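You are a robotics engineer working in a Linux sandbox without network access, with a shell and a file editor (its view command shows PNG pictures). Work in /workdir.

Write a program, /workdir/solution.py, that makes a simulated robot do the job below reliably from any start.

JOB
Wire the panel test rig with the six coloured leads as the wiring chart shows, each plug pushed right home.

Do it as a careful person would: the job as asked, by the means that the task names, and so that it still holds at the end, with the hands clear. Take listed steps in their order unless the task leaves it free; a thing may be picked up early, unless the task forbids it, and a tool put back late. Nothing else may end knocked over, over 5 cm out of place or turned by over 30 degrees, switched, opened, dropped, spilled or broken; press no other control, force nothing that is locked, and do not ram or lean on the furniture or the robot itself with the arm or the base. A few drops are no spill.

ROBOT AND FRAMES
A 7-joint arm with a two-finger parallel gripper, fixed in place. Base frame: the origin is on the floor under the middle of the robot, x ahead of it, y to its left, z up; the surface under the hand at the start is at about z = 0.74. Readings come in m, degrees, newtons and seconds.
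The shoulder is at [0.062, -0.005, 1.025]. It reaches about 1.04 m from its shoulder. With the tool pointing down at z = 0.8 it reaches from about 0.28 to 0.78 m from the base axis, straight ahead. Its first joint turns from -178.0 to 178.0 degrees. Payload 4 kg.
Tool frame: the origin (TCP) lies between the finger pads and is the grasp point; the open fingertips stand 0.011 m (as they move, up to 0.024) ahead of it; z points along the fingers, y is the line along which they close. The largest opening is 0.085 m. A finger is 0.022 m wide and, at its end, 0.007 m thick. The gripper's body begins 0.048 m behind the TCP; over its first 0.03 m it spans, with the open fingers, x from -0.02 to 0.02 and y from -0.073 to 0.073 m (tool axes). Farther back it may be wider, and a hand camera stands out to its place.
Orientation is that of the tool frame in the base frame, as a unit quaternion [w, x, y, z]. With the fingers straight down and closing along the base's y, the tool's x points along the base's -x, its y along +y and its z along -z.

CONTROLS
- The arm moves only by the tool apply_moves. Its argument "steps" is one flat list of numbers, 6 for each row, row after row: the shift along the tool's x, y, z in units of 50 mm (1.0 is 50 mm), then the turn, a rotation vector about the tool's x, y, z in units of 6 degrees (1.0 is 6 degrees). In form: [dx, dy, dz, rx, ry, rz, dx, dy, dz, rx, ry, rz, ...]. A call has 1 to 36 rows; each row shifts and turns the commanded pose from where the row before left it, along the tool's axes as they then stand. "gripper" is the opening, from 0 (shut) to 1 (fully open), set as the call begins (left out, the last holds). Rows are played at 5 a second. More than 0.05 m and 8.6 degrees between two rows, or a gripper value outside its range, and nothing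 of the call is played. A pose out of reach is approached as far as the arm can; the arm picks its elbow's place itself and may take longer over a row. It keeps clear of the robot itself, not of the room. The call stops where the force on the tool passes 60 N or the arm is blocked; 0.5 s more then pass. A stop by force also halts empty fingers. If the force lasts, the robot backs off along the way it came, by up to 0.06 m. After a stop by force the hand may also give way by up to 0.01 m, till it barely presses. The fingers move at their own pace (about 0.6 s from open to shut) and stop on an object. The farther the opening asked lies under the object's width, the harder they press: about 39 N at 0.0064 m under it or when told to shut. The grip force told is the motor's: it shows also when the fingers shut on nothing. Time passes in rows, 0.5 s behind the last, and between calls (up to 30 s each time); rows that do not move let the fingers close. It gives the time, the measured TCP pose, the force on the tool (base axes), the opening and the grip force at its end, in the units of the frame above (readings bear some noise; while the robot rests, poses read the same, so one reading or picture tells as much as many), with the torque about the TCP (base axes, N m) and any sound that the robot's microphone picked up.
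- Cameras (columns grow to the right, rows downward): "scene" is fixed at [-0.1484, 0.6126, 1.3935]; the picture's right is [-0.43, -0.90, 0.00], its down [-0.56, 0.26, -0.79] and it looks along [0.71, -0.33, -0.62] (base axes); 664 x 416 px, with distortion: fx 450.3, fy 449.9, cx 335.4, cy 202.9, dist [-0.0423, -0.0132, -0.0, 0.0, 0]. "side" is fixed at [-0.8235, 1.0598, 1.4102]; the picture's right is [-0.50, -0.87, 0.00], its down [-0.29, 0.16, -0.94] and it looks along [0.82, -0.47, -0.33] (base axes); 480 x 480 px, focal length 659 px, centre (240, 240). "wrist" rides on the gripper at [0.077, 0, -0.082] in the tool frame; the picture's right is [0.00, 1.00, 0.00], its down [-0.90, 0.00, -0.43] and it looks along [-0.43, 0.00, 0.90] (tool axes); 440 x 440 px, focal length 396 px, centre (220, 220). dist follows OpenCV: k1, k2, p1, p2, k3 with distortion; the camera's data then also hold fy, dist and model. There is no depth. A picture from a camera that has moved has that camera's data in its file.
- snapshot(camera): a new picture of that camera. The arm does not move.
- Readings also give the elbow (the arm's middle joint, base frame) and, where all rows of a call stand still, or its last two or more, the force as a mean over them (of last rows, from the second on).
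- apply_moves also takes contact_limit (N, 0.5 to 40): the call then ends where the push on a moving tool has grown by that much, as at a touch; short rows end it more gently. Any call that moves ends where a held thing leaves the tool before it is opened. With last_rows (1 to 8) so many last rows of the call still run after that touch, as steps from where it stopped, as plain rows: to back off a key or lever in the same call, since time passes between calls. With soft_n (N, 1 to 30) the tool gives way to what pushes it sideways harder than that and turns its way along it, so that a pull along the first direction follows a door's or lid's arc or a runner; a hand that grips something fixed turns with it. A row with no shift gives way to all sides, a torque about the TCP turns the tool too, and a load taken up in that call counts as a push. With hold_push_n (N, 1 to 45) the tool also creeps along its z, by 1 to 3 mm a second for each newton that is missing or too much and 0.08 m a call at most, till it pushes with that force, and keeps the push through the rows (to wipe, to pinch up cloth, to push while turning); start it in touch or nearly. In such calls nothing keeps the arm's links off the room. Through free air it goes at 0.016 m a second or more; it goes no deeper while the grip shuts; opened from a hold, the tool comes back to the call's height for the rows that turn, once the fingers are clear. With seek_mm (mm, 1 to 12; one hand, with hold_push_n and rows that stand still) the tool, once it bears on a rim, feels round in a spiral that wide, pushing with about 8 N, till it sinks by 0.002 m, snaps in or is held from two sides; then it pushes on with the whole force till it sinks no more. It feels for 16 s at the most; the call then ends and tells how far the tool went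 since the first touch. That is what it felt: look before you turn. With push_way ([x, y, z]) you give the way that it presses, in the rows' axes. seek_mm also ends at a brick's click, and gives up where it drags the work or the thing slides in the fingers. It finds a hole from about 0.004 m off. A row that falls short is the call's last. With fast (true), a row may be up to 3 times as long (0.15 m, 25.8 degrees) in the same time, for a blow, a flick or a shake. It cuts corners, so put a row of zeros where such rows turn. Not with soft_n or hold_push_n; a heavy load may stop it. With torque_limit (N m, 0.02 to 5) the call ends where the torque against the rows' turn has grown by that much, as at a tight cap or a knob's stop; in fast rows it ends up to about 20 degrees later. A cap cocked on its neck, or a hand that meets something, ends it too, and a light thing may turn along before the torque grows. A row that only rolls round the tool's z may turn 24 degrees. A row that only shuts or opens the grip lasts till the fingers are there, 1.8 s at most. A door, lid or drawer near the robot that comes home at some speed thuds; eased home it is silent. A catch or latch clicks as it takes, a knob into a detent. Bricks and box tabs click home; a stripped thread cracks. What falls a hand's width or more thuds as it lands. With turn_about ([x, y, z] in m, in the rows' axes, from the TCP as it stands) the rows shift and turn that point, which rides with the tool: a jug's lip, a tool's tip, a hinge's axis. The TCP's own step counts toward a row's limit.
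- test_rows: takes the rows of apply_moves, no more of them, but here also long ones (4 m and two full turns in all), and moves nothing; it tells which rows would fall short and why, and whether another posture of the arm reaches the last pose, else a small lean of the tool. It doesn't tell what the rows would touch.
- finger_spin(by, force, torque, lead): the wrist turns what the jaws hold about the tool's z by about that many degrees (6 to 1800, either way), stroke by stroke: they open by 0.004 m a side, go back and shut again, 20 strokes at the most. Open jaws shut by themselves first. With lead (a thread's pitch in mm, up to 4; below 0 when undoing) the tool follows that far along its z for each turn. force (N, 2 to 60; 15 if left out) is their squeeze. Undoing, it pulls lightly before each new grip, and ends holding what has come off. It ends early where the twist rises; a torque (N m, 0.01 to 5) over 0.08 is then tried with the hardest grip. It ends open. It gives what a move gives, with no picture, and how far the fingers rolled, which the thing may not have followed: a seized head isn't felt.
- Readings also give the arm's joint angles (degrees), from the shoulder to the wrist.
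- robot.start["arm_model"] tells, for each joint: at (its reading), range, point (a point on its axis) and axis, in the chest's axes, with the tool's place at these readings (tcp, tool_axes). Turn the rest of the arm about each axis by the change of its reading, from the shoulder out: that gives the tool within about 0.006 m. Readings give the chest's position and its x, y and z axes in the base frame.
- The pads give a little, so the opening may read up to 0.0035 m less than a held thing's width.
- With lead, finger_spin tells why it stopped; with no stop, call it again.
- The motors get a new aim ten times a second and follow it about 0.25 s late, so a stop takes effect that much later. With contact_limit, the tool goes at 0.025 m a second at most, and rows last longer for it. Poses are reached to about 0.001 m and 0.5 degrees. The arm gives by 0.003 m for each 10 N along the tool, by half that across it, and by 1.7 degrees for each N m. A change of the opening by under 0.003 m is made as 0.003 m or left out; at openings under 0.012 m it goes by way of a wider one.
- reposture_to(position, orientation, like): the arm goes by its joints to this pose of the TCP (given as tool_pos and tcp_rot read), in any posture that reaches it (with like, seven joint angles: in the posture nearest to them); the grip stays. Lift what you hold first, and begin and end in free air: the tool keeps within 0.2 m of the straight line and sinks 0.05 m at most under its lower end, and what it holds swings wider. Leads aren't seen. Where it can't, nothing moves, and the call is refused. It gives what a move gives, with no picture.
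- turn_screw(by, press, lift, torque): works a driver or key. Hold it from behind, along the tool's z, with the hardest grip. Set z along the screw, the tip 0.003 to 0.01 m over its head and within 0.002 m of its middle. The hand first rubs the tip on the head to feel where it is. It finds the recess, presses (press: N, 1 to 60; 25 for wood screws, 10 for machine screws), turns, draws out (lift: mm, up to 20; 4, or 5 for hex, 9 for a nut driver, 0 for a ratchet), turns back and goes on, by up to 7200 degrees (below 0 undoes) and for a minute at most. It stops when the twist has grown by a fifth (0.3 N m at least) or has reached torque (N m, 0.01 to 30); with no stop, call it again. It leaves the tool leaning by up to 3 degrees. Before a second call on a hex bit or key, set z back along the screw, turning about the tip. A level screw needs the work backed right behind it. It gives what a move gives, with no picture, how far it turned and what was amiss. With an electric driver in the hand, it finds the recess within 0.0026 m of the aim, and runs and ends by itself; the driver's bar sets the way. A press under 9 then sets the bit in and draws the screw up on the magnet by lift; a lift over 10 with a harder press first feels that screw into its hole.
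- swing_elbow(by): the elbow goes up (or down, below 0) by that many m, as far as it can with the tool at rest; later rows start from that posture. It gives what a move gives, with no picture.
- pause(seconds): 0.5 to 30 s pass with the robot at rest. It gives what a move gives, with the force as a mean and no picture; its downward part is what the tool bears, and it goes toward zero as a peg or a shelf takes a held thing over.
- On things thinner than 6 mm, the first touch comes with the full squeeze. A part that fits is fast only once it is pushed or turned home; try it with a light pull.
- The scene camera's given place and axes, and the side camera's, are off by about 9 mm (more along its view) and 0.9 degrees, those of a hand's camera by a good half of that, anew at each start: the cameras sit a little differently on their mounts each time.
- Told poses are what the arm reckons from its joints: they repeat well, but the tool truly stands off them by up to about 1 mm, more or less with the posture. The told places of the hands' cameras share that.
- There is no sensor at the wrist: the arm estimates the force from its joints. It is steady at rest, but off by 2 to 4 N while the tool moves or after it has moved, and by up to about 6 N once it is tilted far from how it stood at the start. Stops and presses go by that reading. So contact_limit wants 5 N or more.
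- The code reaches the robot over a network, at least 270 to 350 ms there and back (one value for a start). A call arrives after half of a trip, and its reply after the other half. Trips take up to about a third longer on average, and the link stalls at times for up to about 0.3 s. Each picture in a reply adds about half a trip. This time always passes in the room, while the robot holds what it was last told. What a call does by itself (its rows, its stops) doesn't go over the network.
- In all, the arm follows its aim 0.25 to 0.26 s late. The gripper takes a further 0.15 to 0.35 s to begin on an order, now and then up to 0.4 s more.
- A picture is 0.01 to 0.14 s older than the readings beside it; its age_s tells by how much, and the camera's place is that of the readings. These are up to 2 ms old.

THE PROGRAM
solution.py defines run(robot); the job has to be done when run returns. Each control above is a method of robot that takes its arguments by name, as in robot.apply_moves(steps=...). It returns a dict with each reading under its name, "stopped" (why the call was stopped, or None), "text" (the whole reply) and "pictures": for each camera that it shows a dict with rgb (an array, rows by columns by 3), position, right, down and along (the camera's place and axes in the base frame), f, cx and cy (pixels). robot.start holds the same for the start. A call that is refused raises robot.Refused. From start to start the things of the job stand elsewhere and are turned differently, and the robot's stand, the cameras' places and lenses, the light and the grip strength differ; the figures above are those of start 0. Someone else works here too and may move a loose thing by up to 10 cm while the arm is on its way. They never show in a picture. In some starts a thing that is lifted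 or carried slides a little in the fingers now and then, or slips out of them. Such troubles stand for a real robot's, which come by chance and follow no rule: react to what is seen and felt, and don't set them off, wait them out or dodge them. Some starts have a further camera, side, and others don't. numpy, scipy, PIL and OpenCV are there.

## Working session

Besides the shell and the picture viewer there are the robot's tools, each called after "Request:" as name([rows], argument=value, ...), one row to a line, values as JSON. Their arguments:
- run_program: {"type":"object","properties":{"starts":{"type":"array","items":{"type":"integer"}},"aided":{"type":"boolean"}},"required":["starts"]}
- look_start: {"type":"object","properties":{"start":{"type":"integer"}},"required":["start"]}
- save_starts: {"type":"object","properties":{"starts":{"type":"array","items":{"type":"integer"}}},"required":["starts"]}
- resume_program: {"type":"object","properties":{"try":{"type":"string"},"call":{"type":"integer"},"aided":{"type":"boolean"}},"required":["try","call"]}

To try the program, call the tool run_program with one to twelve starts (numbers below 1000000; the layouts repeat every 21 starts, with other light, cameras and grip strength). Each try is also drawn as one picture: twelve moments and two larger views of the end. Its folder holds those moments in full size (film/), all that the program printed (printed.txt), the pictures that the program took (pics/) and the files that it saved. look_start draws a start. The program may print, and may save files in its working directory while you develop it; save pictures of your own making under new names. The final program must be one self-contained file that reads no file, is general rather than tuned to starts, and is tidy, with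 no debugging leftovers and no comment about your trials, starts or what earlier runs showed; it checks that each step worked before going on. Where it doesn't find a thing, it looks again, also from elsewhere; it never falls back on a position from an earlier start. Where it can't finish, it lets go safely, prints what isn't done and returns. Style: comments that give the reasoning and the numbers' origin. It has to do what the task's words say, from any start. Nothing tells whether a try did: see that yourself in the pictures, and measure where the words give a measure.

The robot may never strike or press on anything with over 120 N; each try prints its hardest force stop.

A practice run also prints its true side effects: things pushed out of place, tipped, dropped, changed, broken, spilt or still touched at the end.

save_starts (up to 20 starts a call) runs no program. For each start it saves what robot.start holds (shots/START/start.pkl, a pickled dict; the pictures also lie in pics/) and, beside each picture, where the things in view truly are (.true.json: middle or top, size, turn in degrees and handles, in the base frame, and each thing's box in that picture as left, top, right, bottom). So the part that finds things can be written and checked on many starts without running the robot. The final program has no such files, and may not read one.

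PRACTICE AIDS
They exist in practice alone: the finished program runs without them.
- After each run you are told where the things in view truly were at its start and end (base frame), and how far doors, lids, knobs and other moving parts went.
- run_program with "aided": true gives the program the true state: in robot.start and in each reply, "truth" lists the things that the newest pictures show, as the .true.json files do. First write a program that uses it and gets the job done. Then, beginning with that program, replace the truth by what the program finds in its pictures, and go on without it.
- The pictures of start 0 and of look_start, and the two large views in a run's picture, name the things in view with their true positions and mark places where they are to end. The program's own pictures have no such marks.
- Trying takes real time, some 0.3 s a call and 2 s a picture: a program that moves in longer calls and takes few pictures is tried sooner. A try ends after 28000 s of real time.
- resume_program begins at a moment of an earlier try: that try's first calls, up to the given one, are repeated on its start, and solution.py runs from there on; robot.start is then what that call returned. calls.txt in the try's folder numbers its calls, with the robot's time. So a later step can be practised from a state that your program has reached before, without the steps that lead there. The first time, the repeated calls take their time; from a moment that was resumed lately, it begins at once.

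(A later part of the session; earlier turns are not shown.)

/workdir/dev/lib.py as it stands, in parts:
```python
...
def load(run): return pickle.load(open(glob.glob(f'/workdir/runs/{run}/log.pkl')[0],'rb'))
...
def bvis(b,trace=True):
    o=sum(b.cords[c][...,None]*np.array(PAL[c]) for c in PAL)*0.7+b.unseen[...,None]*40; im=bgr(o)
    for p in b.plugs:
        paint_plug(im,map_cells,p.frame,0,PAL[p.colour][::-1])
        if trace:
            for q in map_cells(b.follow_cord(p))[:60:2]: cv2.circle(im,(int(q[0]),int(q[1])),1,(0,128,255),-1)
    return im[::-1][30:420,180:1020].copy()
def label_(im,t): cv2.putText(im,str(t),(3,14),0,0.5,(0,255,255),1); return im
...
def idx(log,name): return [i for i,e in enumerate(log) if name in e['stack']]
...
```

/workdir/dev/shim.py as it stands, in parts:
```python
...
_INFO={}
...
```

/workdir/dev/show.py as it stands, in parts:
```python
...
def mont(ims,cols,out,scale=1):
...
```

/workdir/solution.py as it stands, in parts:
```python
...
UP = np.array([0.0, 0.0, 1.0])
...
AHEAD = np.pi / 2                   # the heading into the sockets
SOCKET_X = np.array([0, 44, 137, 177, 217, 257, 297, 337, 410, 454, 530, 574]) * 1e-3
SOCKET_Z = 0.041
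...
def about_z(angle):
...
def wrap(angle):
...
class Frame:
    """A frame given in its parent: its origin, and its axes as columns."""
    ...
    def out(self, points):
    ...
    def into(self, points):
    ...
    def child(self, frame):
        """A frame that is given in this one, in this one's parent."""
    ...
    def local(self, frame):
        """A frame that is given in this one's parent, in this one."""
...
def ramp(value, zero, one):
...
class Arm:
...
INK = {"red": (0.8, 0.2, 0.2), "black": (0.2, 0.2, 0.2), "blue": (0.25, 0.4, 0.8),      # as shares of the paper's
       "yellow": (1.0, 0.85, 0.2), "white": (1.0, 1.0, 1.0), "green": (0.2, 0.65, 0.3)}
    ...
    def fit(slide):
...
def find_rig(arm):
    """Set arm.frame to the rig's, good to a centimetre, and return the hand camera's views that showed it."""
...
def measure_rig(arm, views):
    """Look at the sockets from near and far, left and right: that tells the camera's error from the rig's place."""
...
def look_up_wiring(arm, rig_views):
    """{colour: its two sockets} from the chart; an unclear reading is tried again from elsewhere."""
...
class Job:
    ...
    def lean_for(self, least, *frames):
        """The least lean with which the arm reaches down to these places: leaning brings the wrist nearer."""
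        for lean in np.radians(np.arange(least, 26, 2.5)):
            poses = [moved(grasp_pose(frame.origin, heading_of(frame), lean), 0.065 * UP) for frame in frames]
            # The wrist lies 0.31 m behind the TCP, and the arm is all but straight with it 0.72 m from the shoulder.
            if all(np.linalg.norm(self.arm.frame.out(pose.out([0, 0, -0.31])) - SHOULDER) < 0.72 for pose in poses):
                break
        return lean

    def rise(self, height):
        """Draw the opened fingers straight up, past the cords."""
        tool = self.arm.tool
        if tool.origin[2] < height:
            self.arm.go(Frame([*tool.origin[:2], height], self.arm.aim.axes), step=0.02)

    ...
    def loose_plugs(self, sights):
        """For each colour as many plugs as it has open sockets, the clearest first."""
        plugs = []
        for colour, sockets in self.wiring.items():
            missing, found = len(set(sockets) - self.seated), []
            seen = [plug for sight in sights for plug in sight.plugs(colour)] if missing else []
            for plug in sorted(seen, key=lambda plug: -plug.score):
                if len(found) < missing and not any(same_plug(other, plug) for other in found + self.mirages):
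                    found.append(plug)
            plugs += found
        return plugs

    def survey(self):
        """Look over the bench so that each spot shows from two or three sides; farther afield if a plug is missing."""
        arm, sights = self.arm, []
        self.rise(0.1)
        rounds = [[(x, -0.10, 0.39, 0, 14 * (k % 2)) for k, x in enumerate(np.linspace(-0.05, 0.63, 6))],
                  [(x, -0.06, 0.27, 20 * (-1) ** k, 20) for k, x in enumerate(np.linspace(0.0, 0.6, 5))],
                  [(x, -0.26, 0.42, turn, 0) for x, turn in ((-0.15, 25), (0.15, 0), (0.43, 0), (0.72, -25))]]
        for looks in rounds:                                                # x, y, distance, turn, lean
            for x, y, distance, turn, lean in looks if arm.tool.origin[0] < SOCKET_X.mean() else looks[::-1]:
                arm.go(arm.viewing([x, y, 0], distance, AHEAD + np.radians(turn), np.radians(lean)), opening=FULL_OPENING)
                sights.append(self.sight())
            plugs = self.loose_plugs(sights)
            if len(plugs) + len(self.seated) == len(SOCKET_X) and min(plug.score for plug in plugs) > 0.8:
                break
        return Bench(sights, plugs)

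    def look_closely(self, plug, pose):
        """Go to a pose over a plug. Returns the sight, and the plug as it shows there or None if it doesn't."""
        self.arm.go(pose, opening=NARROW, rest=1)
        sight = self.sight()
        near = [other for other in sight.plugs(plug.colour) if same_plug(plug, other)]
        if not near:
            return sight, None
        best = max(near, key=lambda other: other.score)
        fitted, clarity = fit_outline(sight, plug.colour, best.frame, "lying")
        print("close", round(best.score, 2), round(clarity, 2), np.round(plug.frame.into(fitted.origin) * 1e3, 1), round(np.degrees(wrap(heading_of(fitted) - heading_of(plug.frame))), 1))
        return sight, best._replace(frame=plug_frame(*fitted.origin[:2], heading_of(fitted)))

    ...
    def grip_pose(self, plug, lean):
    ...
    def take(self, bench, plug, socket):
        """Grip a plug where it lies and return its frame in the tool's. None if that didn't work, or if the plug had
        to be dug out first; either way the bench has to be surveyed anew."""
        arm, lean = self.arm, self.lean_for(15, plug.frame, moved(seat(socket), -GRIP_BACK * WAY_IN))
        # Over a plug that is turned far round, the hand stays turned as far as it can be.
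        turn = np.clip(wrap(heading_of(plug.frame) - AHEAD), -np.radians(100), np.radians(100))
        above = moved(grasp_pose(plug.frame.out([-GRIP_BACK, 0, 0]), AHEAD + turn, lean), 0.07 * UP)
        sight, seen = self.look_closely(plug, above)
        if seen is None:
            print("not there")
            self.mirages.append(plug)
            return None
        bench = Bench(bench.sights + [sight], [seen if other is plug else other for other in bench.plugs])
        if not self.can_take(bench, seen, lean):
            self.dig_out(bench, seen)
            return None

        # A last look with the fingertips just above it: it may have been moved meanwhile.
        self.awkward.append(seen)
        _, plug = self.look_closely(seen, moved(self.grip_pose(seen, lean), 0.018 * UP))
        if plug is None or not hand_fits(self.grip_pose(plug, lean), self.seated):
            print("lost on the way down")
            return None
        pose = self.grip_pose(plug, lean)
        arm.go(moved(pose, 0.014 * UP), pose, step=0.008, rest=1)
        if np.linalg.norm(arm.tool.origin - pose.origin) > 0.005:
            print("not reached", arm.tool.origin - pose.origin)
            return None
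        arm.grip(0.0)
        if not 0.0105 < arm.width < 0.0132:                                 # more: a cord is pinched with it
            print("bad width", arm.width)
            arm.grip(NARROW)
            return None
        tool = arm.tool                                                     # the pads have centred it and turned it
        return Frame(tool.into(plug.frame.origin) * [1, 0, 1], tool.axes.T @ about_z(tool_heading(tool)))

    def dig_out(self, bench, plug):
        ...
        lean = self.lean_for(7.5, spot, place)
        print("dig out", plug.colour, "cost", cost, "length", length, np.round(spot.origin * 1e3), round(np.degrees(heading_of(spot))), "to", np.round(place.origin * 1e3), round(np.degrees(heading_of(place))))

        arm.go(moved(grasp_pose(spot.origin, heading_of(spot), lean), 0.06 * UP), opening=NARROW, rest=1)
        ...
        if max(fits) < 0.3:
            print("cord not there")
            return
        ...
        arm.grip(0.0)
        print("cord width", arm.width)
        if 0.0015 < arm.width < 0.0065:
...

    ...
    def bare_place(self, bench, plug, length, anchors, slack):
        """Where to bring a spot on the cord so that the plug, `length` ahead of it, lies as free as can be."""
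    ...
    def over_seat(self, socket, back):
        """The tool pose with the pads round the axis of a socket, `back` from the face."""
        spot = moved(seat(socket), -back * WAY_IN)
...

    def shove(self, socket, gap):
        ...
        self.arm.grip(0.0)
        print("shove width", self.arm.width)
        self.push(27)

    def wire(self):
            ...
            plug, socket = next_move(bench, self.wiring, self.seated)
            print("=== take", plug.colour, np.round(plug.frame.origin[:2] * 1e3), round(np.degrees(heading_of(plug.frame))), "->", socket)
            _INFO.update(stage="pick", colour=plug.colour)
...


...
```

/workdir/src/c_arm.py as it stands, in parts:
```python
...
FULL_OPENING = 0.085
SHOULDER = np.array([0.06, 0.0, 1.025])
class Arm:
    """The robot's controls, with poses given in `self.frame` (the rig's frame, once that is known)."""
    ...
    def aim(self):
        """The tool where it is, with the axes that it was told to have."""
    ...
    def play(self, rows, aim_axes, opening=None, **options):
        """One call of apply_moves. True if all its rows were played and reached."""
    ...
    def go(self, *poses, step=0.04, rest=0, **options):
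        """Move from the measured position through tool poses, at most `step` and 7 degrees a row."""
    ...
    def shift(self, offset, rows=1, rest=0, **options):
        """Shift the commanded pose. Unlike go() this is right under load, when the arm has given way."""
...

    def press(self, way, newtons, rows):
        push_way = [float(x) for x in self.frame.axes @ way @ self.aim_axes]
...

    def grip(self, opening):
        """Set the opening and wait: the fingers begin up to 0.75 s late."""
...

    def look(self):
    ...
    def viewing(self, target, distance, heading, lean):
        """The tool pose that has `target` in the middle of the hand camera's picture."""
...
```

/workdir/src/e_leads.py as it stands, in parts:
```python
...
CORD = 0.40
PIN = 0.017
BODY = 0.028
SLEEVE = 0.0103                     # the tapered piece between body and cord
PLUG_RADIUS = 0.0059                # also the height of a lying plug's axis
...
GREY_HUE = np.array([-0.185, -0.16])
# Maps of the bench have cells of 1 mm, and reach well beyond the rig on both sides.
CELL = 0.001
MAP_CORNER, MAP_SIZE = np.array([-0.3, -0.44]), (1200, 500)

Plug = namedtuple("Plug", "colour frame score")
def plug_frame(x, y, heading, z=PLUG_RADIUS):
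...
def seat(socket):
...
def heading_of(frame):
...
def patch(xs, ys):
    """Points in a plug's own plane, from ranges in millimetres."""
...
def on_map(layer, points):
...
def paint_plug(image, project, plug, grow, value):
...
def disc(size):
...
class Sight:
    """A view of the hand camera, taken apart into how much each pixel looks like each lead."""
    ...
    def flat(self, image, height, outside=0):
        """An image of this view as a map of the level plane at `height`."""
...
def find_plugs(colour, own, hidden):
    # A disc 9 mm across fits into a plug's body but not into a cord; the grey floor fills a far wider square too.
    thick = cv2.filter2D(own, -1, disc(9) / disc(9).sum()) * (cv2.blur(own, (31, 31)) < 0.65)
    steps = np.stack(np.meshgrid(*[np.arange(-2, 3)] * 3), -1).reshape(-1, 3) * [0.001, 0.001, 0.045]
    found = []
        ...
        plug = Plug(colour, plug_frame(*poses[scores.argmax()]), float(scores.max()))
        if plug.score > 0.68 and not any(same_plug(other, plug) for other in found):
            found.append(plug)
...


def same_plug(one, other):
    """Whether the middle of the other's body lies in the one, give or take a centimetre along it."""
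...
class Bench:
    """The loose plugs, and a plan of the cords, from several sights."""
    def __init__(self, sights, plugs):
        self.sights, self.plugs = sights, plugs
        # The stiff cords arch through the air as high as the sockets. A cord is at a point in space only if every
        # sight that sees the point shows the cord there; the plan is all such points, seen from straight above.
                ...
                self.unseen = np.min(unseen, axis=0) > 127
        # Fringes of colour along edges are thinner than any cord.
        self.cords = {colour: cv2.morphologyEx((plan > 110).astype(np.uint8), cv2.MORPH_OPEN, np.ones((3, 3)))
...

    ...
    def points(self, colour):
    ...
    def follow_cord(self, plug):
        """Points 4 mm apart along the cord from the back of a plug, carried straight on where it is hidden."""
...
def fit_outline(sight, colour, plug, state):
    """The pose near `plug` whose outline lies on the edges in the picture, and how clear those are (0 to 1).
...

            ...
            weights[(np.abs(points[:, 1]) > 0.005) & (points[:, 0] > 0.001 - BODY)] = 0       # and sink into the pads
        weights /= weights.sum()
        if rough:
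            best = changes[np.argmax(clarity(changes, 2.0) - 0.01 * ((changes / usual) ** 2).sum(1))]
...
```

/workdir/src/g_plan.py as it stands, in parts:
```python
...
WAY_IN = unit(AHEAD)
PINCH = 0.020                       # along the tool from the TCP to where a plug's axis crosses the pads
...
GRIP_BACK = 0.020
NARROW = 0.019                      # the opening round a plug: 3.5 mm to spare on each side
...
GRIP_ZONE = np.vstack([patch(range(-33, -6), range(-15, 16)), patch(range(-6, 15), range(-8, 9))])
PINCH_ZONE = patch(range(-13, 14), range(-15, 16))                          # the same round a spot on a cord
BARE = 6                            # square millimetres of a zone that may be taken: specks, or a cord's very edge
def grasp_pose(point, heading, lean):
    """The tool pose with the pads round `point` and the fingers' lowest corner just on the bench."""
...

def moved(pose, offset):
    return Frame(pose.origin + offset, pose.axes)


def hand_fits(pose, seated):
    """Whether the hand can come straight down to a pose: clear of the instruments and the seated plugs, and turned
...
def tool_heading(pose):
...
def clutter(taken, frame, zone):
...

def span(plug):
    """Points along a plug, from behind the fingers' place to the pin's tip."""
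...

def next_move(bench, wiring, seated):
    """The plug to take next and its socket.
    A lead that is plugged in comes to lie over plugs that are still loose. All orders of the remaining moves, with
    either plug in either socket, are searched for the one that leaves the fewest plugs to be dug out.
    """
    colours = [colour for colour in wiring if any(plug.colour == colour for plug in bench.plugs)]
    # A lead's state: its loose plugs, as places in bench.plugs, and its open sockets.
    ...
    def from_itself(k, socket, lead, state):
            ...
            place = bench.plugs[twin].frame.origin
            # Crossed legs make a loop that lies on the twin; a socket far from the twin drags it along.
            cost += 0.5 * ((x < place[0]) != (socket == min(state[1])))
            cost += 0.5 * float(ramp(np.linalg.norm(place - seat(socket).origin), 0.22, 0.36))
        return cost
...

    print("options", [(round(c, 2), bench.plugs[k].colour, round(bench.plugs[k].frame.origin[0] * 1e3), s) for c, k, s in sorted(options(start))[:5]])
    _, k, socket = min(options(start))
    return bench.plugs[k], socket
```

```bash
cd /workdir && python - <<'E'
p='src/e_leads.py'; s=open(p).read()
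s=s.replace("""# Maps of the bench have cells of 1 mm, and reach well beyond the rig on both sides.
CELL = 0.001
MAP_CORNER, MAP_SIZE = np.array([-0.3, -0.44]), (1200, 500)
""","""# Maps have cells of 1 mm and cover the bench top before the rig, whose edges lie 0.34 m left of the first socket,
# 0.86 m right of it and 0.33 m before it. Beyond them the grey floor would pass for a white or black lead.
CELL = 0.001
MAP_CORNER, MAP_SIZE = np.array([-0.32, -0.315]), (1160, 335)
""")
s=s.replace("""    # A disc 9 mm across fits into a plug's body but not into a cord; the grey floor fills a far wider square too.
    thick = cv2.filter2D(own, -1, disc(9) / disc(9).sum()) * (cv2.blur(own, (31, 31)) < 0.65)
""","""    # A disc 9 mm across fits into a plug's body but not into a cord.
    thick = cv2.filter2D(own, -1, disc(9) / disc(9).sum())
""")
a=s.index("        # The stiff cords arch through the air"); b=s.index("        # Fringes of colour along edges")
s=s[:a]+'''        # The stiff cords arch through the air as high as the sockets. A cord is at a point in space if one sight
        # shows it there and none shows bare bench; the plan is all such points, seen from straight above.
        self.cords = dict.fromkeys(INK, 0)
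        layers, bare = [], []
        for sight in sights:
            shown = {colour: (255 * share * sight.open).astype(np.uint8) for colour, share in sight.shares.items()}
            bare.append((255 * sight.open).astype(np.uint8) - np.max(list(shown.values()), axis=0))
            for plug in plugs:
                for colour in {plug.colour, "white", "black"}:              # a pin's metal passes for both of these
                    paint_plug(shown[colour], sight.view.project, plug.frame, 0.0025, 0)
            layers.append(shown)
        for height in np.arange(0.002, 0.052, 0.004):
            filled = 255 - np.max([sight.flat(image, height) for sight, image in zip(sights, bare)], axis=0)
            for colour in INK:
                there = np.max([sight.flat(shown[colour], height) for sight, shown in zip(sights, layers)], axis=0)
                self.cords[colour] = np.maximum(self.cords[colour], np.minimum(there, filled))
        self.unseen = np.max([sight.flat(sight.open, 0.0) for sight in sights], axis=0) < 0.5
'''+s[b:]
s=s.replace("""        weights /= weights.sum()
""","""        if state == "seated":
            weights[points[:, 0] > -0.008] = 0                              # a black front is lost in the dark disc
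        weights /= weights.sum()
""")
open(p,'w').write(s)

p='src/c_arm.py'; s=open(p).read()
a=s.index("    def press(self"); b=s.index("    def grip(self")
s=s[:a]+'''    def press(self, way, newtons, rows, **options):
        push_way = [float(x) for x in self.frame.axes @ way @ self.aim_axes]
        self.play([[0] * 6] * rows, self.aim_axes, hold_push_n=newtons, push_way=push_way, **options)
        if "soft_n" in options:
            self.aim_axes = self.told.axes                                  # a soft tool turns by itself

    def heard(self, sound):
        """Whether the microphone has picked up this sound since that was last asked."""
        lines, self.sounds = self.sounds, [line for line in self.sounds if sound not in line]
        return lines != self.sounds

'''+s[b:]
open(p,'w').write(s)

p='src/g_plan.py'; s=open(p).read()
s=s.replace("def next_move(bench, wiring, seated):","def next_move(bench, wiring, seated, failures):")
s=s.replace("""    either plug in either socket, are searched for the one that leaves the fewest plugs to be dug out.
""","""    either plug in either socket, are searched for the one that leaves the fewest plugs to be dug out.
    `failures` tells for each plug how often it has been tried in vain.
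""")
s=s.replace("""            # Crossed legs make a loop that lies on the twin; a socket far from the twin drags it along.
            cost += 0.5 * ((x < place[0]) != (socket == min(state[1])))
""","""            # A plug carried past its twin lays a loop on it and spins it round; one carried far off drags it along.
            cost += float(ramp(np.sign(x - place[0]) * (SOCKET_X[socket] - place[0]), 0.04, -0.01))
            cost += 0.3 * ((x < place[0]) != (socket == min(state[1])))
""")
s=s.replace("""    print("options", [(round(c, 2), bench.plugs[k].colour, round(bench.plugs[k].frame.origin[0] * 1e3), s) for c, k, s in sorted(options(start))[:5]])
    _, k, socket = min(options(start))
""","""    print("options", [(round(float(c), 2), bench.plugs[k].colour, round(bench.plugs[k].frame.origin[0] * 1e3), s) for c, k, s in sorted(options(start))[:5]])  # DBG
    _, k, socket = min((cost + 0.3 * failures[k], k, socket) for cost, k, socket in options(start))
""")
open(p,'w').write(s)
E
cat > src/h_job.py <<'E'
# ---------------------------------------------------------------------------------------- the job

CARRY_Z = 0.070                     # of a carried plug's axis: the fingertips clear the seated plugs and their cords
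SNAG = 9                            # newtons: the force reading is off by up to 4, and about 12 pull a plug out
HOME = 0.001                        # a gap between plug and face that is within the error of measuring it
ROUNDS = 45                         # of surveying and taking a plug: twelve, and the rest for mishaps


class Job:
    def __init__(self, arm, wiring):
        self.arm, self.wiring = arm, wiring
        self.bench = None           # as last surveyed
        self.seated = set()
        self.mirages = []           # what looked like a plug from afar and wasn't one from near
        self.tried = []             # plugs as they lay when the hand went for them

    def sight(self):
        return Sight(self.arm.look(), self.arm.tool, self.arm.width, self.seated)

    def colour_of(self, socket):
        return next(colour for colour, sockets in self.wiring.items() if socket in sockets)

    def failures(self, plug):
        return sum(same_plug(other, plug) for other in self.tried)

    def stretch(self, pose):
        """From the shoulder to the wrist, which lies 0.31 m behind the TCP; at 0.73 m the elbow is straight."""
        return np.linalg.norm(self.arm.frame.out(pose.out([0, 0, -0.31])) - SHOULDER)

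    def lean_for(self, least, *frames):
        """The least lean with which the arm reaches down to these places: leaning brings the wrist nearer."""
        for lean in np.radians(np.arange(least, 28, 2.5)):
            poses = [grasp_pose(frame.origin, heading_of(frame), lean) for frame in frames]
            if all(self.stretch(moved(pose, 0.065 * UP)) < 0.71 for pose in poses):
                break
        return lean

    def rise(self, height):
        """Draw the opened fingers straight up, past the cords."""
        tool = self.arm.tool
        if tool.origin[2] < height - 0.003:
            self.arm.go(Frame([*tool.origin[:2], height], self.arm.aim.axes), step=0.02)

    # ---- looking

    def loose_plugs(self, sights):
        """For each colour as many plugs as it has open sockets, the clearest first."""
        plugs = []
        for colour, sockets in self.wiring.items():
            missing, found = len(set(sockets) - self.seated), []
            seen = [plug for sight in sights for plug in sight.plugs(colour)] if missing else []
            for plug in sorted(seen, key=lambda plug: -plug.score):
                if len(found) < missing and not any(same_plug(other, plug) for other in found + self.mirages):
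                    found.append(plug)
            plugs += found
        return plugs

    def survey(self):
        """Look over the bench so that each spot shows from two or three sides; farther afield if a plug is missing."""
        arm, sights = self.arm, []
        self.rise(0.12)
        rounds = [[(x, -0.10, 0.39, 0, 14 * (k % 2)) for k, x in enumerate(np.linspace(-0.05, 0.63, 6))],
                  [(x, -0.06, 0.27, 20 * (-1) ** k, 20) for k, x in enumerate(np.linspace(0.0, 0.6, 5))],
                  [(x, -0.22, 0.42, turn, 0) for x, turn in ((-0.15, 25), (0.15, 0), (0.43, 0), (0.70, -25))]]
        for looks in rounds:                                                # x, y, distance, turn, lean
            for x, y, distance, turn, lean in looks if arm.tool.origin[0] < SOCKET_X.mean() else looks[::-1]:
                arm.go(arm.viewing([x, y, 0], distance, AHEAD + np.radians(turn), np.radians(lean)), opening=FULL_OPENING)
                sights.append(self.sight())
            plugs = self.loose_plugs(sights)
            if len(plugs) + len(self.seated) == len(SOCKET_X) and min(plug.score for plug in plugs) > 0.8:
                break
        self.bench = Bench(sights, plugs)

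    def look_closely(self, plug, pose):
        """Go to a pose over a plug. Returns the sight, and the plug as it shows there or None if it doesn't."""
        self.arm.go(pose, opening=NARROW, rest=1)
        sight = self.sight()
        near = [other for other in sight.plugs(plug.colour) if same_plug(plug, other)]
        if not near:
            return sight, None
        best = max(near, key=lambda other: other.score)
        fitted, clarity = fit_outline(sight, plug.colour, best.frame, "lying")
        print("close", round(best.score, 2), round(clarity, 2), np.round(plug.frame.into(fitted.origin) * 1e3, 1), round(np.degrees(wrap(heading_of(fitted) - heading_of(plug.frame))), 1))  # DBG
        return sight, best._replace(frame=plug_frame(*fitted.origin[:2], heading_of(fitted)))

    # ---- taking a plug

    def move(self, plug, socket):
        """One attempt at bringing a loose plug into a socket, or at least into a better place."""
        lean = self.lean_for(15, plug.frame, moved(seat(socket), -GRIP_BACK * WAY_IN))
        # Over a plug that is turned far round, the hand stays turned as far as it can be.
        turn = np.clip(wrap(heading_of(plug.frame) - AHEAD), -np.radians(100), np.radians(100))
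        above = moved(grasp_pose(plug.frame.out([-GRIP_BACK, 0, 0]), AHEAD + turn, lean), 0.07 * UP)
        sight, seen = self.look_closely(plug, above)
        if seen is None:
            print("not there")  # DBG
            self.mirages.append(plug)
            return
        self.mirages.clear()
        self.bench = Bench(self.bench.sights + [sight], [seen if other is plug else other for other in self.bench.plugs])
        # A plug that lies free is taken by its body, any other by its cord; every third time it is the other way round.
        failures = self.failures(seen)
        self.tried.append(seen)
        free = clutter(self.bench.taken(seen), seen.frame, GRIP_ZONE) <= BARE
        fits = hand_fits(grip_pose(seen, lean), self.seated)
        print("clutter", round(clutter(self.bench.taken(seen), seen.frame, GRIP_ZONE)), fits, failures)  # DBG
        spot = None if fits and free != (failures % 3 == 2) else self.spot_on_cord(seen, failures)
        if spot is not None:
            self.dig_out(seen, *spot)
        elif fits:
            gripped = self.take(seen, lean)
            if gripped is not None:
                self.plug_in(seen, gripped, socket)

    def take(self, seen, lean):
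        """Grip a plug where it lies and return its frame in the tool's; None if that didn't work."""
        # A last look with the fingertips just above it: it may have been moved meanwhile.
        arm = self.arm
        _, plug = self.look_closely(seen, moved(grip_pose(seen, lean), 0.018 * UP))
        if plug is None or not hand_fits(grip_pose(plug, lean), self.seated):
            print("lost on the way down")  # DBG
            return None
        pose = grip_pose(plug, lean)
        arm.go(moved(pose, 0.014 * UP), pose, step=0.008, rest=1)
        if np.linalg.norm(arm.tool.origin - pose.origin) > 0.005:           # a finger stands on something
            print("not reached", arm.tool.origin - pose.origin)  # DBG
            return None
        arm.grip(0.0)
        if not 0.0105 < arm.width < 0.0132:                                 # more: a cord is pinched with it
            print("bad width", arm.width)  # DBG
            arm.grip(NARROW)
            return None
        tool = arm.tool                                                     # the pads have centred it and turned it
        return Frame(tool.into(plug.frame.origin) * [1, 0, 1], tool.axes.T @ about_z(tool_heading(tool)))

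    def spot_on_cord(self, plug, failures):
        """Where to pinch a plug's cord, and how far behind the plug's front that is; None if the hand fits nowhere."""
        cord, taken, spots = self.bench.follow_cord(plug), self.bench.taken(plug, cord_too=True), []
        for k in range(4, min(len(cord) - 2, 50)):
            spot = plug_frame(*cord[k, :2], np.arctan2(*(cord[k - 2] - cord[k + 2])[1::-1]))
            if hand_fits(grasp_pose(spot.origin, heading_of(spot), self.lean_for(7.5, spot)), self.seated):
                # The nearer to the plug, the better it is steered; after a failure another stretch is tried.
                cost = clutter(taken, spot, PINCH_ZONE) + 0.7 * abs(k - 8 * (failures % 5))
                spots.append((cost, spot, 0.004 * k + SLEEVE + BODY))
        print("spots", len(cord), len(spots), round(min([spot[0] for spot in spots], default=-1)))  # DBG
        return min(spots, key=lambda spot: spot[0])[1:] if spots else None

    def dig_out(self, plug, spot, length):
        """Pinch a plug's cord, draw the plug out by it and lay it down in a bare place."""
        arm, lean = self.arm, self.lean_for(7.5, spot)
        print("dig out", plug.colour, "length", round(length * 1e3), np.round(spot.origin[:2] * 1e3), round(np.degrees(heading_of(spot))))  # DBG
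        self.rise(0.085)
        arm.go(moved(grasp_pose(spot.origin, heading_of(spot), lean), 0.06 * UP), opening=NARROW, rest=1)
        sight = self.sight()
        shown, asides = sight.flat(sight.shares[plug.colour] * sight.open, 0.003), np.arange(-10, 11)
        fits = [on_map(shown, spot.out(patch(range(-12, 13, 2), aside + np.arange(-2, 3)))).mean() for aside in asides]
        if max(fits) < 0.3:
            print("cord not there")  # DBG
            return
        pose = grasp_pose(spot.out([0, asides[np.argmax(fits)] * 1e-3, 0]), heading_of(spot), lean)
        arm.go(pose, step=0.012, rest=1)
        arm.grip(0.0)
        print("cord width", arm.width)  # DBG
        if 0.0015 < arm.width < 0.0052:                                     # more: two cords
            hang = min(length + PIN + 0.03, 0.16)                           # back and up till the plug hangs free
            self.set_down(plug, length, hang, moved(pose, -0.3 * hang * spot.axes[:, 0] + 0.25 * hang * UP),
                          moved(pose, -0.5 * hang * spot.axes[:, 0] + hang * UP))
        else:
            arm.grip(NARROW)

    def set_down(self, plug, length, height, *way):
        """Carry a lead, held `length` behind the front of its plug, along `way` and on to a bare place."""
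        arm, start = self.arm, self.arm.aim
        anchors = [seat(socket).out([-BODY - SLEEVE, 0, 0]) for socket in set(self.wiring[plug.colour]) & self.seated]
        slack = CORD + SLEEVE + BODY - length - 0.07                        # 7 cm go into the bends at its ends

        def within_slack(pose):
            for anchor in anchors:
                away = pose.out([0, 0, PINCH]) - anchor
                pose = moved(pose, -away * max(0.0, 1 - slack / np.linalg.norm(away)))
            return pose

        place = bare_place(self.bench, plug, length, anchors, slack)
        print("set down", np.round(place.origin[:2] * 1e3), round(np.degrees(heading_of(place))))  # DBG
        down = grasp_pose(place.origin, heading_of(place), self.lean_for(7.5, place))
        # Coming down backward lays a hanging plug straight.
        over = moved(down, 0.35 * height * place.axes[:, 0] * (length > BODY) + height * UP)
        if arm.go(*map(within_slack, (*way, over)), contact_limit=SNAG):
            self.sight()  # DBG
            arm.go(moved(down, 0.003 * UP), step=0.012)
            arm.grip(NARROW)
        else:
            self.go_back(start)

    def go_back(self, pose):
        """The lead has snagged or slipped out: lay what is left in the fingers down under where `pose` was."""
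        arm = self.arm
        print("go back", arm.width)  # DBG
        if arm.width > 0.001:
            spot = pose.out([0, 0, PINCH])
            pose = moved(pose, (PLUG_RADIUS + 0.004 - spot[2]) * UP + min(0.0, -0.08 - spot[1]) * WAY_IN)
            arm.go(Frame([*pose.origin[:2], max(pose.origin[2], arm.tool.origin[2])], pose.axes), pose, step=0.015)
        arm.grip(NARROW)

    # ---- plugging in

    def check_grip(self, colour, gripped, socket, pose):
        """How the plug sits in the fingers, seen at `pose`; None if it cannot be plugged in like that."""
        arm, fits = self.arm, []
        for aside in (0.0, 0.02, -0.02):                                    # something of its colour may lie behind it
            arm.go(moved(pose, [aside, 0, 0]), step=0.02, rest=1)
            if arm.width < 0.009:
                return None
            _INFO.update(stage="carried", socket=socket, held=(gripped.origin, gripped.axes))  # DBG
            plug, clarity = fit_outline(self.sight(), colour, arm.tool.child(gripped), "held")
            fits.append((clarity, arm.tool.local(plug)))
            print("held", round(clarity, 2), np.round(gripped.into(fits[-1][1].origin) * 1e3, 1), round(np.degrees(Rotation.from_matrix(gripped.axes.T @ fits[-1][1].axes).as_rotvec()[1]), 1), round(fits[-1][1].into([-0.011, 0, 0.025])[0] * 1e3, 1))  # DBG
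            if clarity > 0.62:
                break
        clarity, held = max(fits, key=lambda fit: fit[0])
        home = holding(held, seat(socket))
        # The pads must have half of the body, and their front corner must stay off the face.
        good = (clarity > 0.4 and -0.019 < held.into([-0.011, 0, 0.025])[0] < -0.003 and home.axes[2, 2] < -0.8
                and hand_fits(home, self.seated) and self.stretch(home) < 0.72)
        return held if good else None

    def plug_in(self, plug, gripped, socket):
        """Carry the gripped plug to its socket and push it in. If that fails it is laid down again."""
        arm, start, lay = self.arm, self.arm.aim, self.arm.tool.child(gripped)
        # The pin is drawn back from under any seated plug before it is lifted. 125 mm before the face, the
        # camera sees the plug against the bench and not against the pale face.
        lifted = moved(lay, min(0.0, -0.065 - lay.origin[1]) * WAY_IN)
        way = [holding(gripped, frame) for frame in (
            moved(lifted, 0.012 * UP), moved(lifted, (CARRY_Z - PLUG_RADIUS) * UP),
            moved(seat(socket), -0.125 * WAY_IN + (CARRY_Z - SOCKET_Z) * UP))]
        if not arm.go(*way, contact_limit=SNAG):
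            self.go_back(start)
            return
        for _ in range(2):
            held = self.check_grip(plug.colour, gripped, socket, way[-1])
            if held is None:
                break
            if self.enter(held, socket):
                self.push()
                self.seated.add(socket)
                self.secure(socket)
                return
        if arm.width > 0.009:
            self.set_down(plug, GRIP_BACK, CARRY_Z, way[-1])
        else:
            arm.grip(NARROW)

    def enter(self, held, socket):
        """Put the pin into the hole. If it doesn't go in, the plug is drawn back and up."""
        arm, tip = self.arm, held.out([PIN, 0, 0])
        before = moved(seat(socket), -(PIN + 0.006) * WAY_IN)
        above = moved(holding(held, before), (CARRY_Z - SOCKET_Z) * UP)
        # Down from above, so that the pin passes under no cord. Then the joints' sticking is made up for.
        if arm.go(above, holding(held, before), step=0.015, rest=1):
            arm.go(moved(arm.aim, before.out([PIN, 0, 0]) - arm.tool.out(tip)), rest=1)
            # The hole catches a pin that is 2 mm off and lets it half in with hardly any force; else it is felt for.
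            for options in ({}, {"seek_mm": 6}):
                arm.press(WAY_IN, 8, 10, **options)
                print("depth", np.round(arm.tool.child(held).origin * 1e3, 1))  # DBG
                if arm.width > 0.009 and arm.tool.out(tip)[1] > 0.004:
                    return True
                _INFO.update(stage="missed"); arm.look()  # DBG
            arm.shift(-0.015 * WAY_IN)
        arm.go(above, step=0.015)
        return False

    def push(self):
        """Push harder and harder till the plug snaps home, ease off so that the arm doesn't spring on, and let go.

        The arm sags aside as it pushes, which would jam the pin in its hole, so it is told to give way sideways.
        A straight plug goes home with about 15 N; from 25 N on it slides between the pads.
        """
        arm = self.arm
        arm.heard("snap")
        for newtons in (16, 20, 25):
            arm.press(WAY_IN, newtons, 10, soft_n=1.5)
            if arm.heard("snap"):
                print("snap", newtons)  # DBG
                arm.press(WAY_IN, 18, 5, soft_n=1.5)                        # the snap comes just short of the stop
                break
        arm.press(WAY_IN, 3, 5, soft_n=1.5)
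        arm.grip(NARROW)

    def over_seat(self, socket, back):
        """The tool pose with the pads round the axis of a socket, `back` from the face."""
        spot = moved(seat(socket), -back * WAY_IN)
        return moved(grasp_pose(spot.origin, AHEAD, self.lean_for(15, spot)), (SOCKET_Z - PLUG_RADIUS) * UP)

    def gap(self, socket):
        """How far the plug in a socket stands out, seen from where the hand is; None if no plug shows there."""
        _INFO.update(stage="seat", socket=socket)  # DBG
        plug, clarity = fit_outline(self.sight(), self.colour_of(socket), seat(socket), "seated")
        print("gap", socket, round(-plug.origin[1] * 1e3, 2), round(clarity, 2))  # DBG
        return -plug.origin[1] if clarity > 0.35 else None

    def secure(self, socket):
        """With the fingers round or over a socket: see to it that its plug is right home, or else strike it off.

        Returns whether that needed no touch.
        """
        arm = self.arm
        for attempt in range(3):
            gap = self.gap(socket)
            if gap is not None and gap < HOME * (1 + attempt):
                return attempt == 0
            if attempt < 2:
                # With the pads shut on the tapered sleeve, behind the body's shoulder, the plug cannot slide.
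                arm.go(moved(self.over_seat(socket, (gap or 0.0) + BODY + 0.014), -0.005 * UP), step=0.012, rest=1)
                arm.grip(0.0)
                print("shove width", arm.width)  # DBG
                if arm.width < 0.001:
                    arm.grip(NARROW)
                    self.seated.remove(socket)
                    return False
                self.push()
        if gap is not None:                                                 # something is in its way: begin anew
            print("unplug")  # DBG
            arm.go(self.over_seat(socket, gap + GRIP_BACK), step=0.012, rest=1)
            arm.grip(0.0)
            arm.shift(-0.03 * WAY_IN, rows=6)
            self.seated.remove(socket)
            self.set_down(Plug(self.colour_of(socket), seat(socket), 1.0), GRIP_BACK, CARRY_Z,
                          moved(arm.aim, -0.04 * WAY_IN + (CARRY_Z - SOCKET_Z) * UP))
        return False

    def inspect(self):
        """Look at every seated plug: a tug on its cord may have drawn it out. True if none needed a touch."""
        untouched = True
        for socket in sorted(self.seated):
            self.rise(0.1)
            self.arm.go(moved(self.over_seat(socket, GRIP_BACK), 0.04 * UP), opening=NARROW, rest=1)
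            untouched &= self.secure(socket)
        return untouched

    def wire(self):
        inspections = 0
        for round_ in range(ROUNDS):
            full = len(self.seated) == len(SOCKET_X)
            if self.arm.heard("pop") or full:                               # a plug pops as it leaves its socket
                print("inspect")  # DBG
                inspections += full
                if (self.inspect() or inspections > 1) and len(self.seated) == len(SOCKET_X):
                    break
                continue
            _INFO.clear(); _INFO.update(stage="survey", seated=sorted(self.seated), round=round_)  # DBG
            self.survey()
            print("found", len(self.bench.plugs), "of", 12 - len(self.seated), [round(p.score, 2) for p in self.bench.plugs if p.score < 0.9])  # DBG
            if self.bench.plugs:
                plug, socket = next_move(self.bench, self.wiring, self.seated, list(map(self.failures, self.bench.plugs)))
                print("=== take", plug.colour, np.round(plug.frame.origin[:2] * 1e3), round(np.degrees(heading_of(plug.frame))), "->", socket)  # DBG
                _INFO.update(stage="pick", colour=plug.colour)  # DBG
                self.move(plug, socket)
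            elif self.mirages:
                self.mirages.clear()
            else:
                break

    def stand_clear(self):
        self.rise(0.12)
        self.arm.go(self.arm.viewing([SOCKET_X.mean(), -0.1, 0], 0.42, AHEAD, 0), opening=FULL_OPENING)
        self.sight(); print("SEATED", len(self.seated))  # DBG


def run(robot):
    arm = Arm(robot)
    try:
        job = Job(arm, look_up_wiring(arm, measure_rig(arm, find_rig(arm))))
    except (GiveUp, robot.Refused) as trouble:
        print(f"Not done: no lead is plugged in, because {trouble}.")
        return
    try:
        job.wire()
    except robot.Refused as trouble:
        print(f"A move was refused: {trouble}")
        job.go_back(arm.aim)
    job.stand_clear()
    for socket in sorted(set(range(len(SOCKET_X))) - job.seated):
        print(f"Not done: socket {socket + 1} from the left lacks its {job.colour_of(socket)} plug.")
E
python - <<'E'
p='/workdir/src/g_plan.py'; s=open(p).read()
s=s.replace('''def moved(pose, offset):
    return Frame(pose.origin + offset, pose.axes)
''','''def grip_pose(plug, lean):
    return grasp_pose(plug.frame.out([-GRIP_BACK, 0, 0]), heading_of(plug.frame), lean)


def holding(held, plug):
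    """The tool pose that brings a plug, held as `held` in the tool's frame, to the frame `plug`."""
    return plug.child(held.local(Frame(np.zeros(3), np.eye(3))))


def moved(pose, offset):
    return Frame(pose.origin + offset, pose.axes)
''')
s=s.replace('''def span(plug):''','''def bare_place(bench, plug, length, anchors, slack):
    """Where to bring a spot on a lead so that its plug, `length` ahead of the spot, lies as free as can be."""
    taken = np.maximum(bench.taken(plug, cord_too=True), bench.unseen)
    room = cv2.distanceTransform(1 - taken, cv2.DIST_L2, 3) * CELL
    line = np.vstack([patch(range(-40, 20, 5), [0]), [[-length, 0, 0]]])
    was = plug.frame.origin[0]
    ends = anchors + [other.frame.origin for other in bench.plugs if other.colour == plug.colour and not same_plug(other, plug)]

    def merit(frame):
        """In metres of room. The stiff cord rears up if its ends are under 7 cm apart, or cross."""
        x, y, _ = frame.origin
        spot = frame.out(line[-1])
        return (min(on_map(room, frame.out(line)).min(), 0.035)
                - 0.04 * abs(x - was) - 0.06 * abs(y + 0.11) - 0.005 * abs(heading_of(frame) - AHEAD)
                - max(0, MAP_CORNER[1] + 0.03 - spot[1]) - max(0, abs(x - SOCKET_X.mean()) - 0.38)
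                - sum(0.2 * max(0, 0.07 - np.sign(was - end[0]) * (x - end[0])) for end in ends)
                - sum(max(0, np.linalg.norm(spot - anchor) - slack) for anchor in anchors))

    best = max((plug_frame(was + aside, y, AHEAD + turn) for aside in np.arange(-0.2, 0.21, 0.01)
                for y in np.arange(-0.23, -0.07, 0.015) for turn in np.radians(range(-45, 46, 15))), key=merit)
    return moved(best, -length * best.axes[:, 0])


def span(plug):''')
open(p,'w').write(s)
E
cat > dev/build.sh <<'E'
#!/bin/bash
cd /workdir
if [ "$1" = clean ]; then cat src/*.py | grep -v '# DBG$' > solution.py; else cat src/*.py dev/shim.py > solution.py; fi
python -c "import ast;ast.parse(open('solution.py').read())"; wc -l solution.py
E
sed -i 's/return im\[::-1\]\[30:420,180:1020\].copy()/return im[::-1][:,200:1040].copy()/' dev/lib.py
python dev/t_d.py 010_start2 010_start4 | cut -c1-170
cat > dev/t_g.py <<'E'
exec(open('/workdir/dev/lib.py').read())
W={'red': [0, 2], 'black': [1, 3], 'blue': [4, 9], 'yellow': [5, 8], 'white': [6, 11], 'green': [7, 10]}
for run in sys.argv[1:]:
    log=load(run); out=[]
    for i in idx(log,'gap'):
        e=log[i]; k=e['info']['socket']; c=[c for c in W if k in W[c]][0]
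        p,cl=fit_outline(sight(e),c,seat(k),'seated'); out.append('%s%d%s:%.1f(%.2f)'%(c[:3],k,'^' if tool(e).origin[2]>0.09 else '',-p.origin[1]*1e3,cl))
    print(run,' '.join(out))
E
python dev/t_g.py 010_start2 010_start4 010_start27
```

```text
start2 11 red2:99,99 bla2:98,97 blu2:99,98 yel2:99,99 whi2:99,99 gre2:99,99
start2 79 red1:94 bla1:98 blu2:99,99 yel1:88 whi2:99,99 gre1:99
start2 154 red1:99 bla1:98 blu2:99,99 yel1:89 whi1:99 gre0:
start2 222 red1:99 bla1:98 blu2:99,97 yel1:88 whi1:99 gre0:
start2 293 red1:99 bla1:97 blu1:99 yel1:98 whi1:99 gre0:98
start2 362 red1:99 bla1:99 blu1:99 yel0: whi1:99 gre0:86
start2 438 red0: bla1:98 blu0: yel0: whi0:72@391,-75,72@483,-84,70@408,-83,70@566,-17,69@352,-68,69@451,-140,69@318,-72 gre0:95
start2 501 red0: bla1:98 blu0: yel0: whi0:71@480,-87,70@454,-139,70@389,-75,69@551,-44,69@320,-73,69@303,-31,68@409,-85 gre0:95
start4 11 red2:99,99 bla2:99,99 blu2:99,99 yel2:99,98 whi2:99,99 gre2:99,99
start4 83 red2:99,69@158,-7 bla2:98,98 blu2:99,99 yel2:99,98 whi2:99,99 gre1:99
start4 155 red2:99,71@158,-6 bla2:99,99 blu2:99,99 yel2:99,98 whi2:79@569,-185,70@504,-242,69@582,-6,68@487,-221 gre1:99
start4 227 red2:99,74@157,-7 bla2:99,99 blu2:99,99 yel2:99,98 whi2:79@568,-188,73@580,-206,70@582,-6,69@502,-242,68@486,-221 gre1:99
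start4 295 red2:99,74@157,-6 bla2:99,99 blu2:99,99 yel2:99,98 whi2:78@569,-186,69@503,-242 gre0:
start4 369 red2:99,74@157,-7 bla2:99,99 blu1:99 yel1:98 whi2:98 gre0:
start4 438 red2:99,73@156,-7 bla2:99,99 blu0:68@415,-67 yel1:91 whi2:99,68@583,-7 gre0:
start4 506 red2:99,76@157,-7 bla1:99 blu0:68@416,-65 yel1:91 whi2:99 gre0:
010_start2 gre7:0.4(0.87) gre7:-0.0(0.84) yel8:0.3(0.85) yel8:0.3(0.83) bla1:0.6(0.84) bla1:1.1(0.82) red2:-0.0(0.88) red2:0.6(0.82) whi11:-0.6(0.34) whi11:0.9(0.50) gre10:0.4(0.90) gre10:0.2(0.83) blu4:0.3(0.90) blu4:0.0(0.88) yel5:-0.3(0.80) yel5:0.4(0.84) red0:0.2(0.84) red0:0.3(0.81) blu9:0.5(0.90) blu9:0.2(0.84) whi6:0.1(0.45) whi6:1.0(0.57) red0^:-0.1(0.84) bla1^:1.8(0.94) red2^:-0.2(0.85) blu4^:0.0(0.80) yel5^:-0.0(0.81) whi6^:0.4(0.89) gre7^:-0.0(0.00) yel8^:0.1(0.82) blu9^:-0.0(0.79) gre10^:0.2(0.77) whi11^:0.5(0.87)
010_start4 red2:6.0(0.89) red2:5.9(0.88) gre7:-0.9(0.84) gre7:-0.5(0.80) whi11:4.1(0.54) whi11:4.9(0.54) gre10:-0.3(0.86) gre10:-1.1(0.79) yel8:-0.1(0.81) yel8:-0.1(0.79) blu4:-0.2(0.85) blu4:0.4(0.81) blu9:-0.0(0.86) blu9:-0.0(0.82) bla3:-0.6(0.94) bla3:0.2(0.83) bla3^:-0.2(0.90) blu4^:-0.4(0.77) gre7^:-0.4(0.76) yel8^:0.3(0.79) blu9^:0.0(0.76) gre10^:-0.9(0.78)
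010_start27 red2:3.9(0.86) red2:4.1(0.86) yel8:-0.4(0.82) yel8:0.0(0.79) bla1:0.2(0.86) bla1:0.6(0.86) red2:-1.0(0.87) red2:-0.2(0.83) blu4:4.1(0.88) blu4:3.8(0.87) blu4:-0.1(0.88) blu4:0.2(0.84) bla3:0.2(0.82) bla3:1.0(0.81) red0:-0.3(0.85) red0:0.1(0.80) whi11:0.1(0.52) whi11:0.2(0.48) gre10:-0.2(0.88) gre10:0.1(0.83) gre7:0.4(0.87) gre7:-0.3(0.83) red0^:-0.2(0.79) bla1^:-0.6(0.92) red2^:-0.6(0.81) bla3^:-0.0(0.91) blu4^:-0.1(0.77) gre7^:-0.3(0.75) yel8^:-0.1(0.78) gre10^:-0.6(0.74) whi11^:0.4(0.85)
```

```bash
cd /workdir && python - <<'E'
p='src/e_leads.py'; s=open(p).read()
s=s.replace("plug.score > 0.68","plug.score > 0.73")
open(p,'w').write(s)
p='src/h_job.py'; s=open(p).read()
s=s.replace('''        """How far the plug in a socket stands out, seen from where the hand is; None if no plug shows there."""
''','''        """How far the plug in a socket stands out, seen from above it; None if no plug shows there."""
        self.rise(0.1)
        self.arm.go(moved(self.over_seat(socket, GRIP_BACK), 0.04 * UP), opening=NARROW, rest=1)
''')
s=s.replace("clarity > 0.35 else None","clarity > 0.45 else None")
s=s.replace('''        """With the fingers round or over a socket: see to it that its plug is right home, or else strike it off.

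        Returns whether that needed no touch.
        """
''','''        """See to it that the plug in a socket is right home, or else strike it off. True if that needed no touch."""
''')
s=s.replace('''                arm.go(moved(self.over_seat(socket, (gap or 0.0) + BODY + 0.014), -0.005 * UP), step=0.012, rest=1)
''','''                pose = moved(self.over_seat(socket, (gap or 0.0) + BODY + 0.014), -0.005 * UP)
                arm.go(moved(pose, 0.04 * UP), pose, step=0.012, rest=1)
''')
a=s.index("    def inspect(self):"); b=s.index("    def wire(self):")
s=s[:a]+s[b:]
s=s.replace('''                if (self.inspect() or inspections > 1) and len(self.seated) == len(SOCKET_X):
''','''                untouched = all([self.secure(socket) for socket in sorted(self.seated)])
                if (untouched or inspections > 1) and len(self.seated) == len(SOCKET_X):
''')
open(p,'w').write(s)
E
dev/build.sh; python -m pyflakes solution.py 2>/dev/null | head
cat > dev/t_x.py <<'E'
exec(open('/workdir/dev/lib.py').read())
W={'red': [0, 2], 'black': [1, 3], 'blue': [4, 9], 'yellow': [5, 8], 'white': [6, 11], 'green': [7, 10]}
class A: pass
ims=[]
for run,i0 in (('010_start2',11),('010_start2',171),('010_start27',490),('010_start4',155)):
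    log=load(run); ss=[sight(e) for e in log[i0:i0+6]]; a=A(); a.frame=Frame(*log[-1]['frame']); J=Job(a,W); J.seated=set(log[i0]['info']['seated'])
    t=time.time(); b=J.bench=Bench(ss,J.loose_plugs(ss)); t1=time.time(); p,s=next_move(b,W,J.seated,[0]*12); t2=time.time()
    pl=bare_place(b,p,0.06,[],0.3); print([round(clutter(b.taken(q),q.frame,GRIP_ZONE)) for q in b.plugs], J.spot_on_cord(p,0)[1],pl.origin,t1-t,t2-t1,time.time()-t2,[round(np.degrees(J.lean_for(15,seat(k)))) for k in (9,10,11)])
    ims.append(bvis(b))
mont(ims,2,'v/z.png',0.85)
E
python dev/t_x.py
```

```text
1393 solution.py
options [(2.75, 'black', 15, 1), (2.76, 'white', 552, 11), (2.94, 'green', 304, 7), (2.98, 'red', 159, 2), (3.13, 'yellow', 428, 8)]
spots 80 45 3
[0, 0, 0, 0, 0, 145, 0, 0, 0, 0, 0, 0] 0.0543 [ 0.0348 -0.17    0.0059] 1.0584745407104492 1.0099775791168213 0.11954665184020996 [15, 15, 15]
options [(3.16, 'blue', 323, 4), (3.25, 'blue', 192, 4), (3.27, 'yellow', 431, 5), (3.95, 'black', -10, 3), (4.34, 'blue', 323, 9)]
spots 85 46 15
[45, 0, 0, 125, 185, 0] 0.1263 [ 0.3027 -0.17    0.0059] 0.9386982917785645 0.011803150177001953 0.08997941017150879 [15, 15, 15]
options [(0.6, 'yellow', 463, 5), (0.97, 'white', 590, 6), (1.55, 'blue', 276, 9)]
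spots 94 46 3
[27, 0, 2] 0.0543 [ 0.4434 -0.14    0.0059] 1.0066587924957275 0.003665447235107422 0.07770133018493652 [15, 15, 22]
options [(1.95, 'white', 570, 11), (1.95, 'blue', 212, 4), (1.95, 'red', 73, 2), (1.96, 'green', 377, 10), (2.29, 'yellow', 415, 5)]
spots 37 0 -1Traceback (most recent call last):
  File "/workdir/dev/t_x.py", line 8, in <module>
    pl=bare_place(b,p,0.06,[],0.3); print([round(clutter(b.taken(q),q.frame,GRIP_ZONE)) for q in b.plugs], J.spot_on_cord(p,0)[1],pl.origin,t1-t,t2-t1,time.time()-t2,[round(np.degrees(J.lean_for(15,seat(k)))) for k in (9,10,11)])
                                                                                                           ~~~~~~~~~~~~~~~~~~~^^^
TypeError: 'NoneType' object is not subscriptable
```

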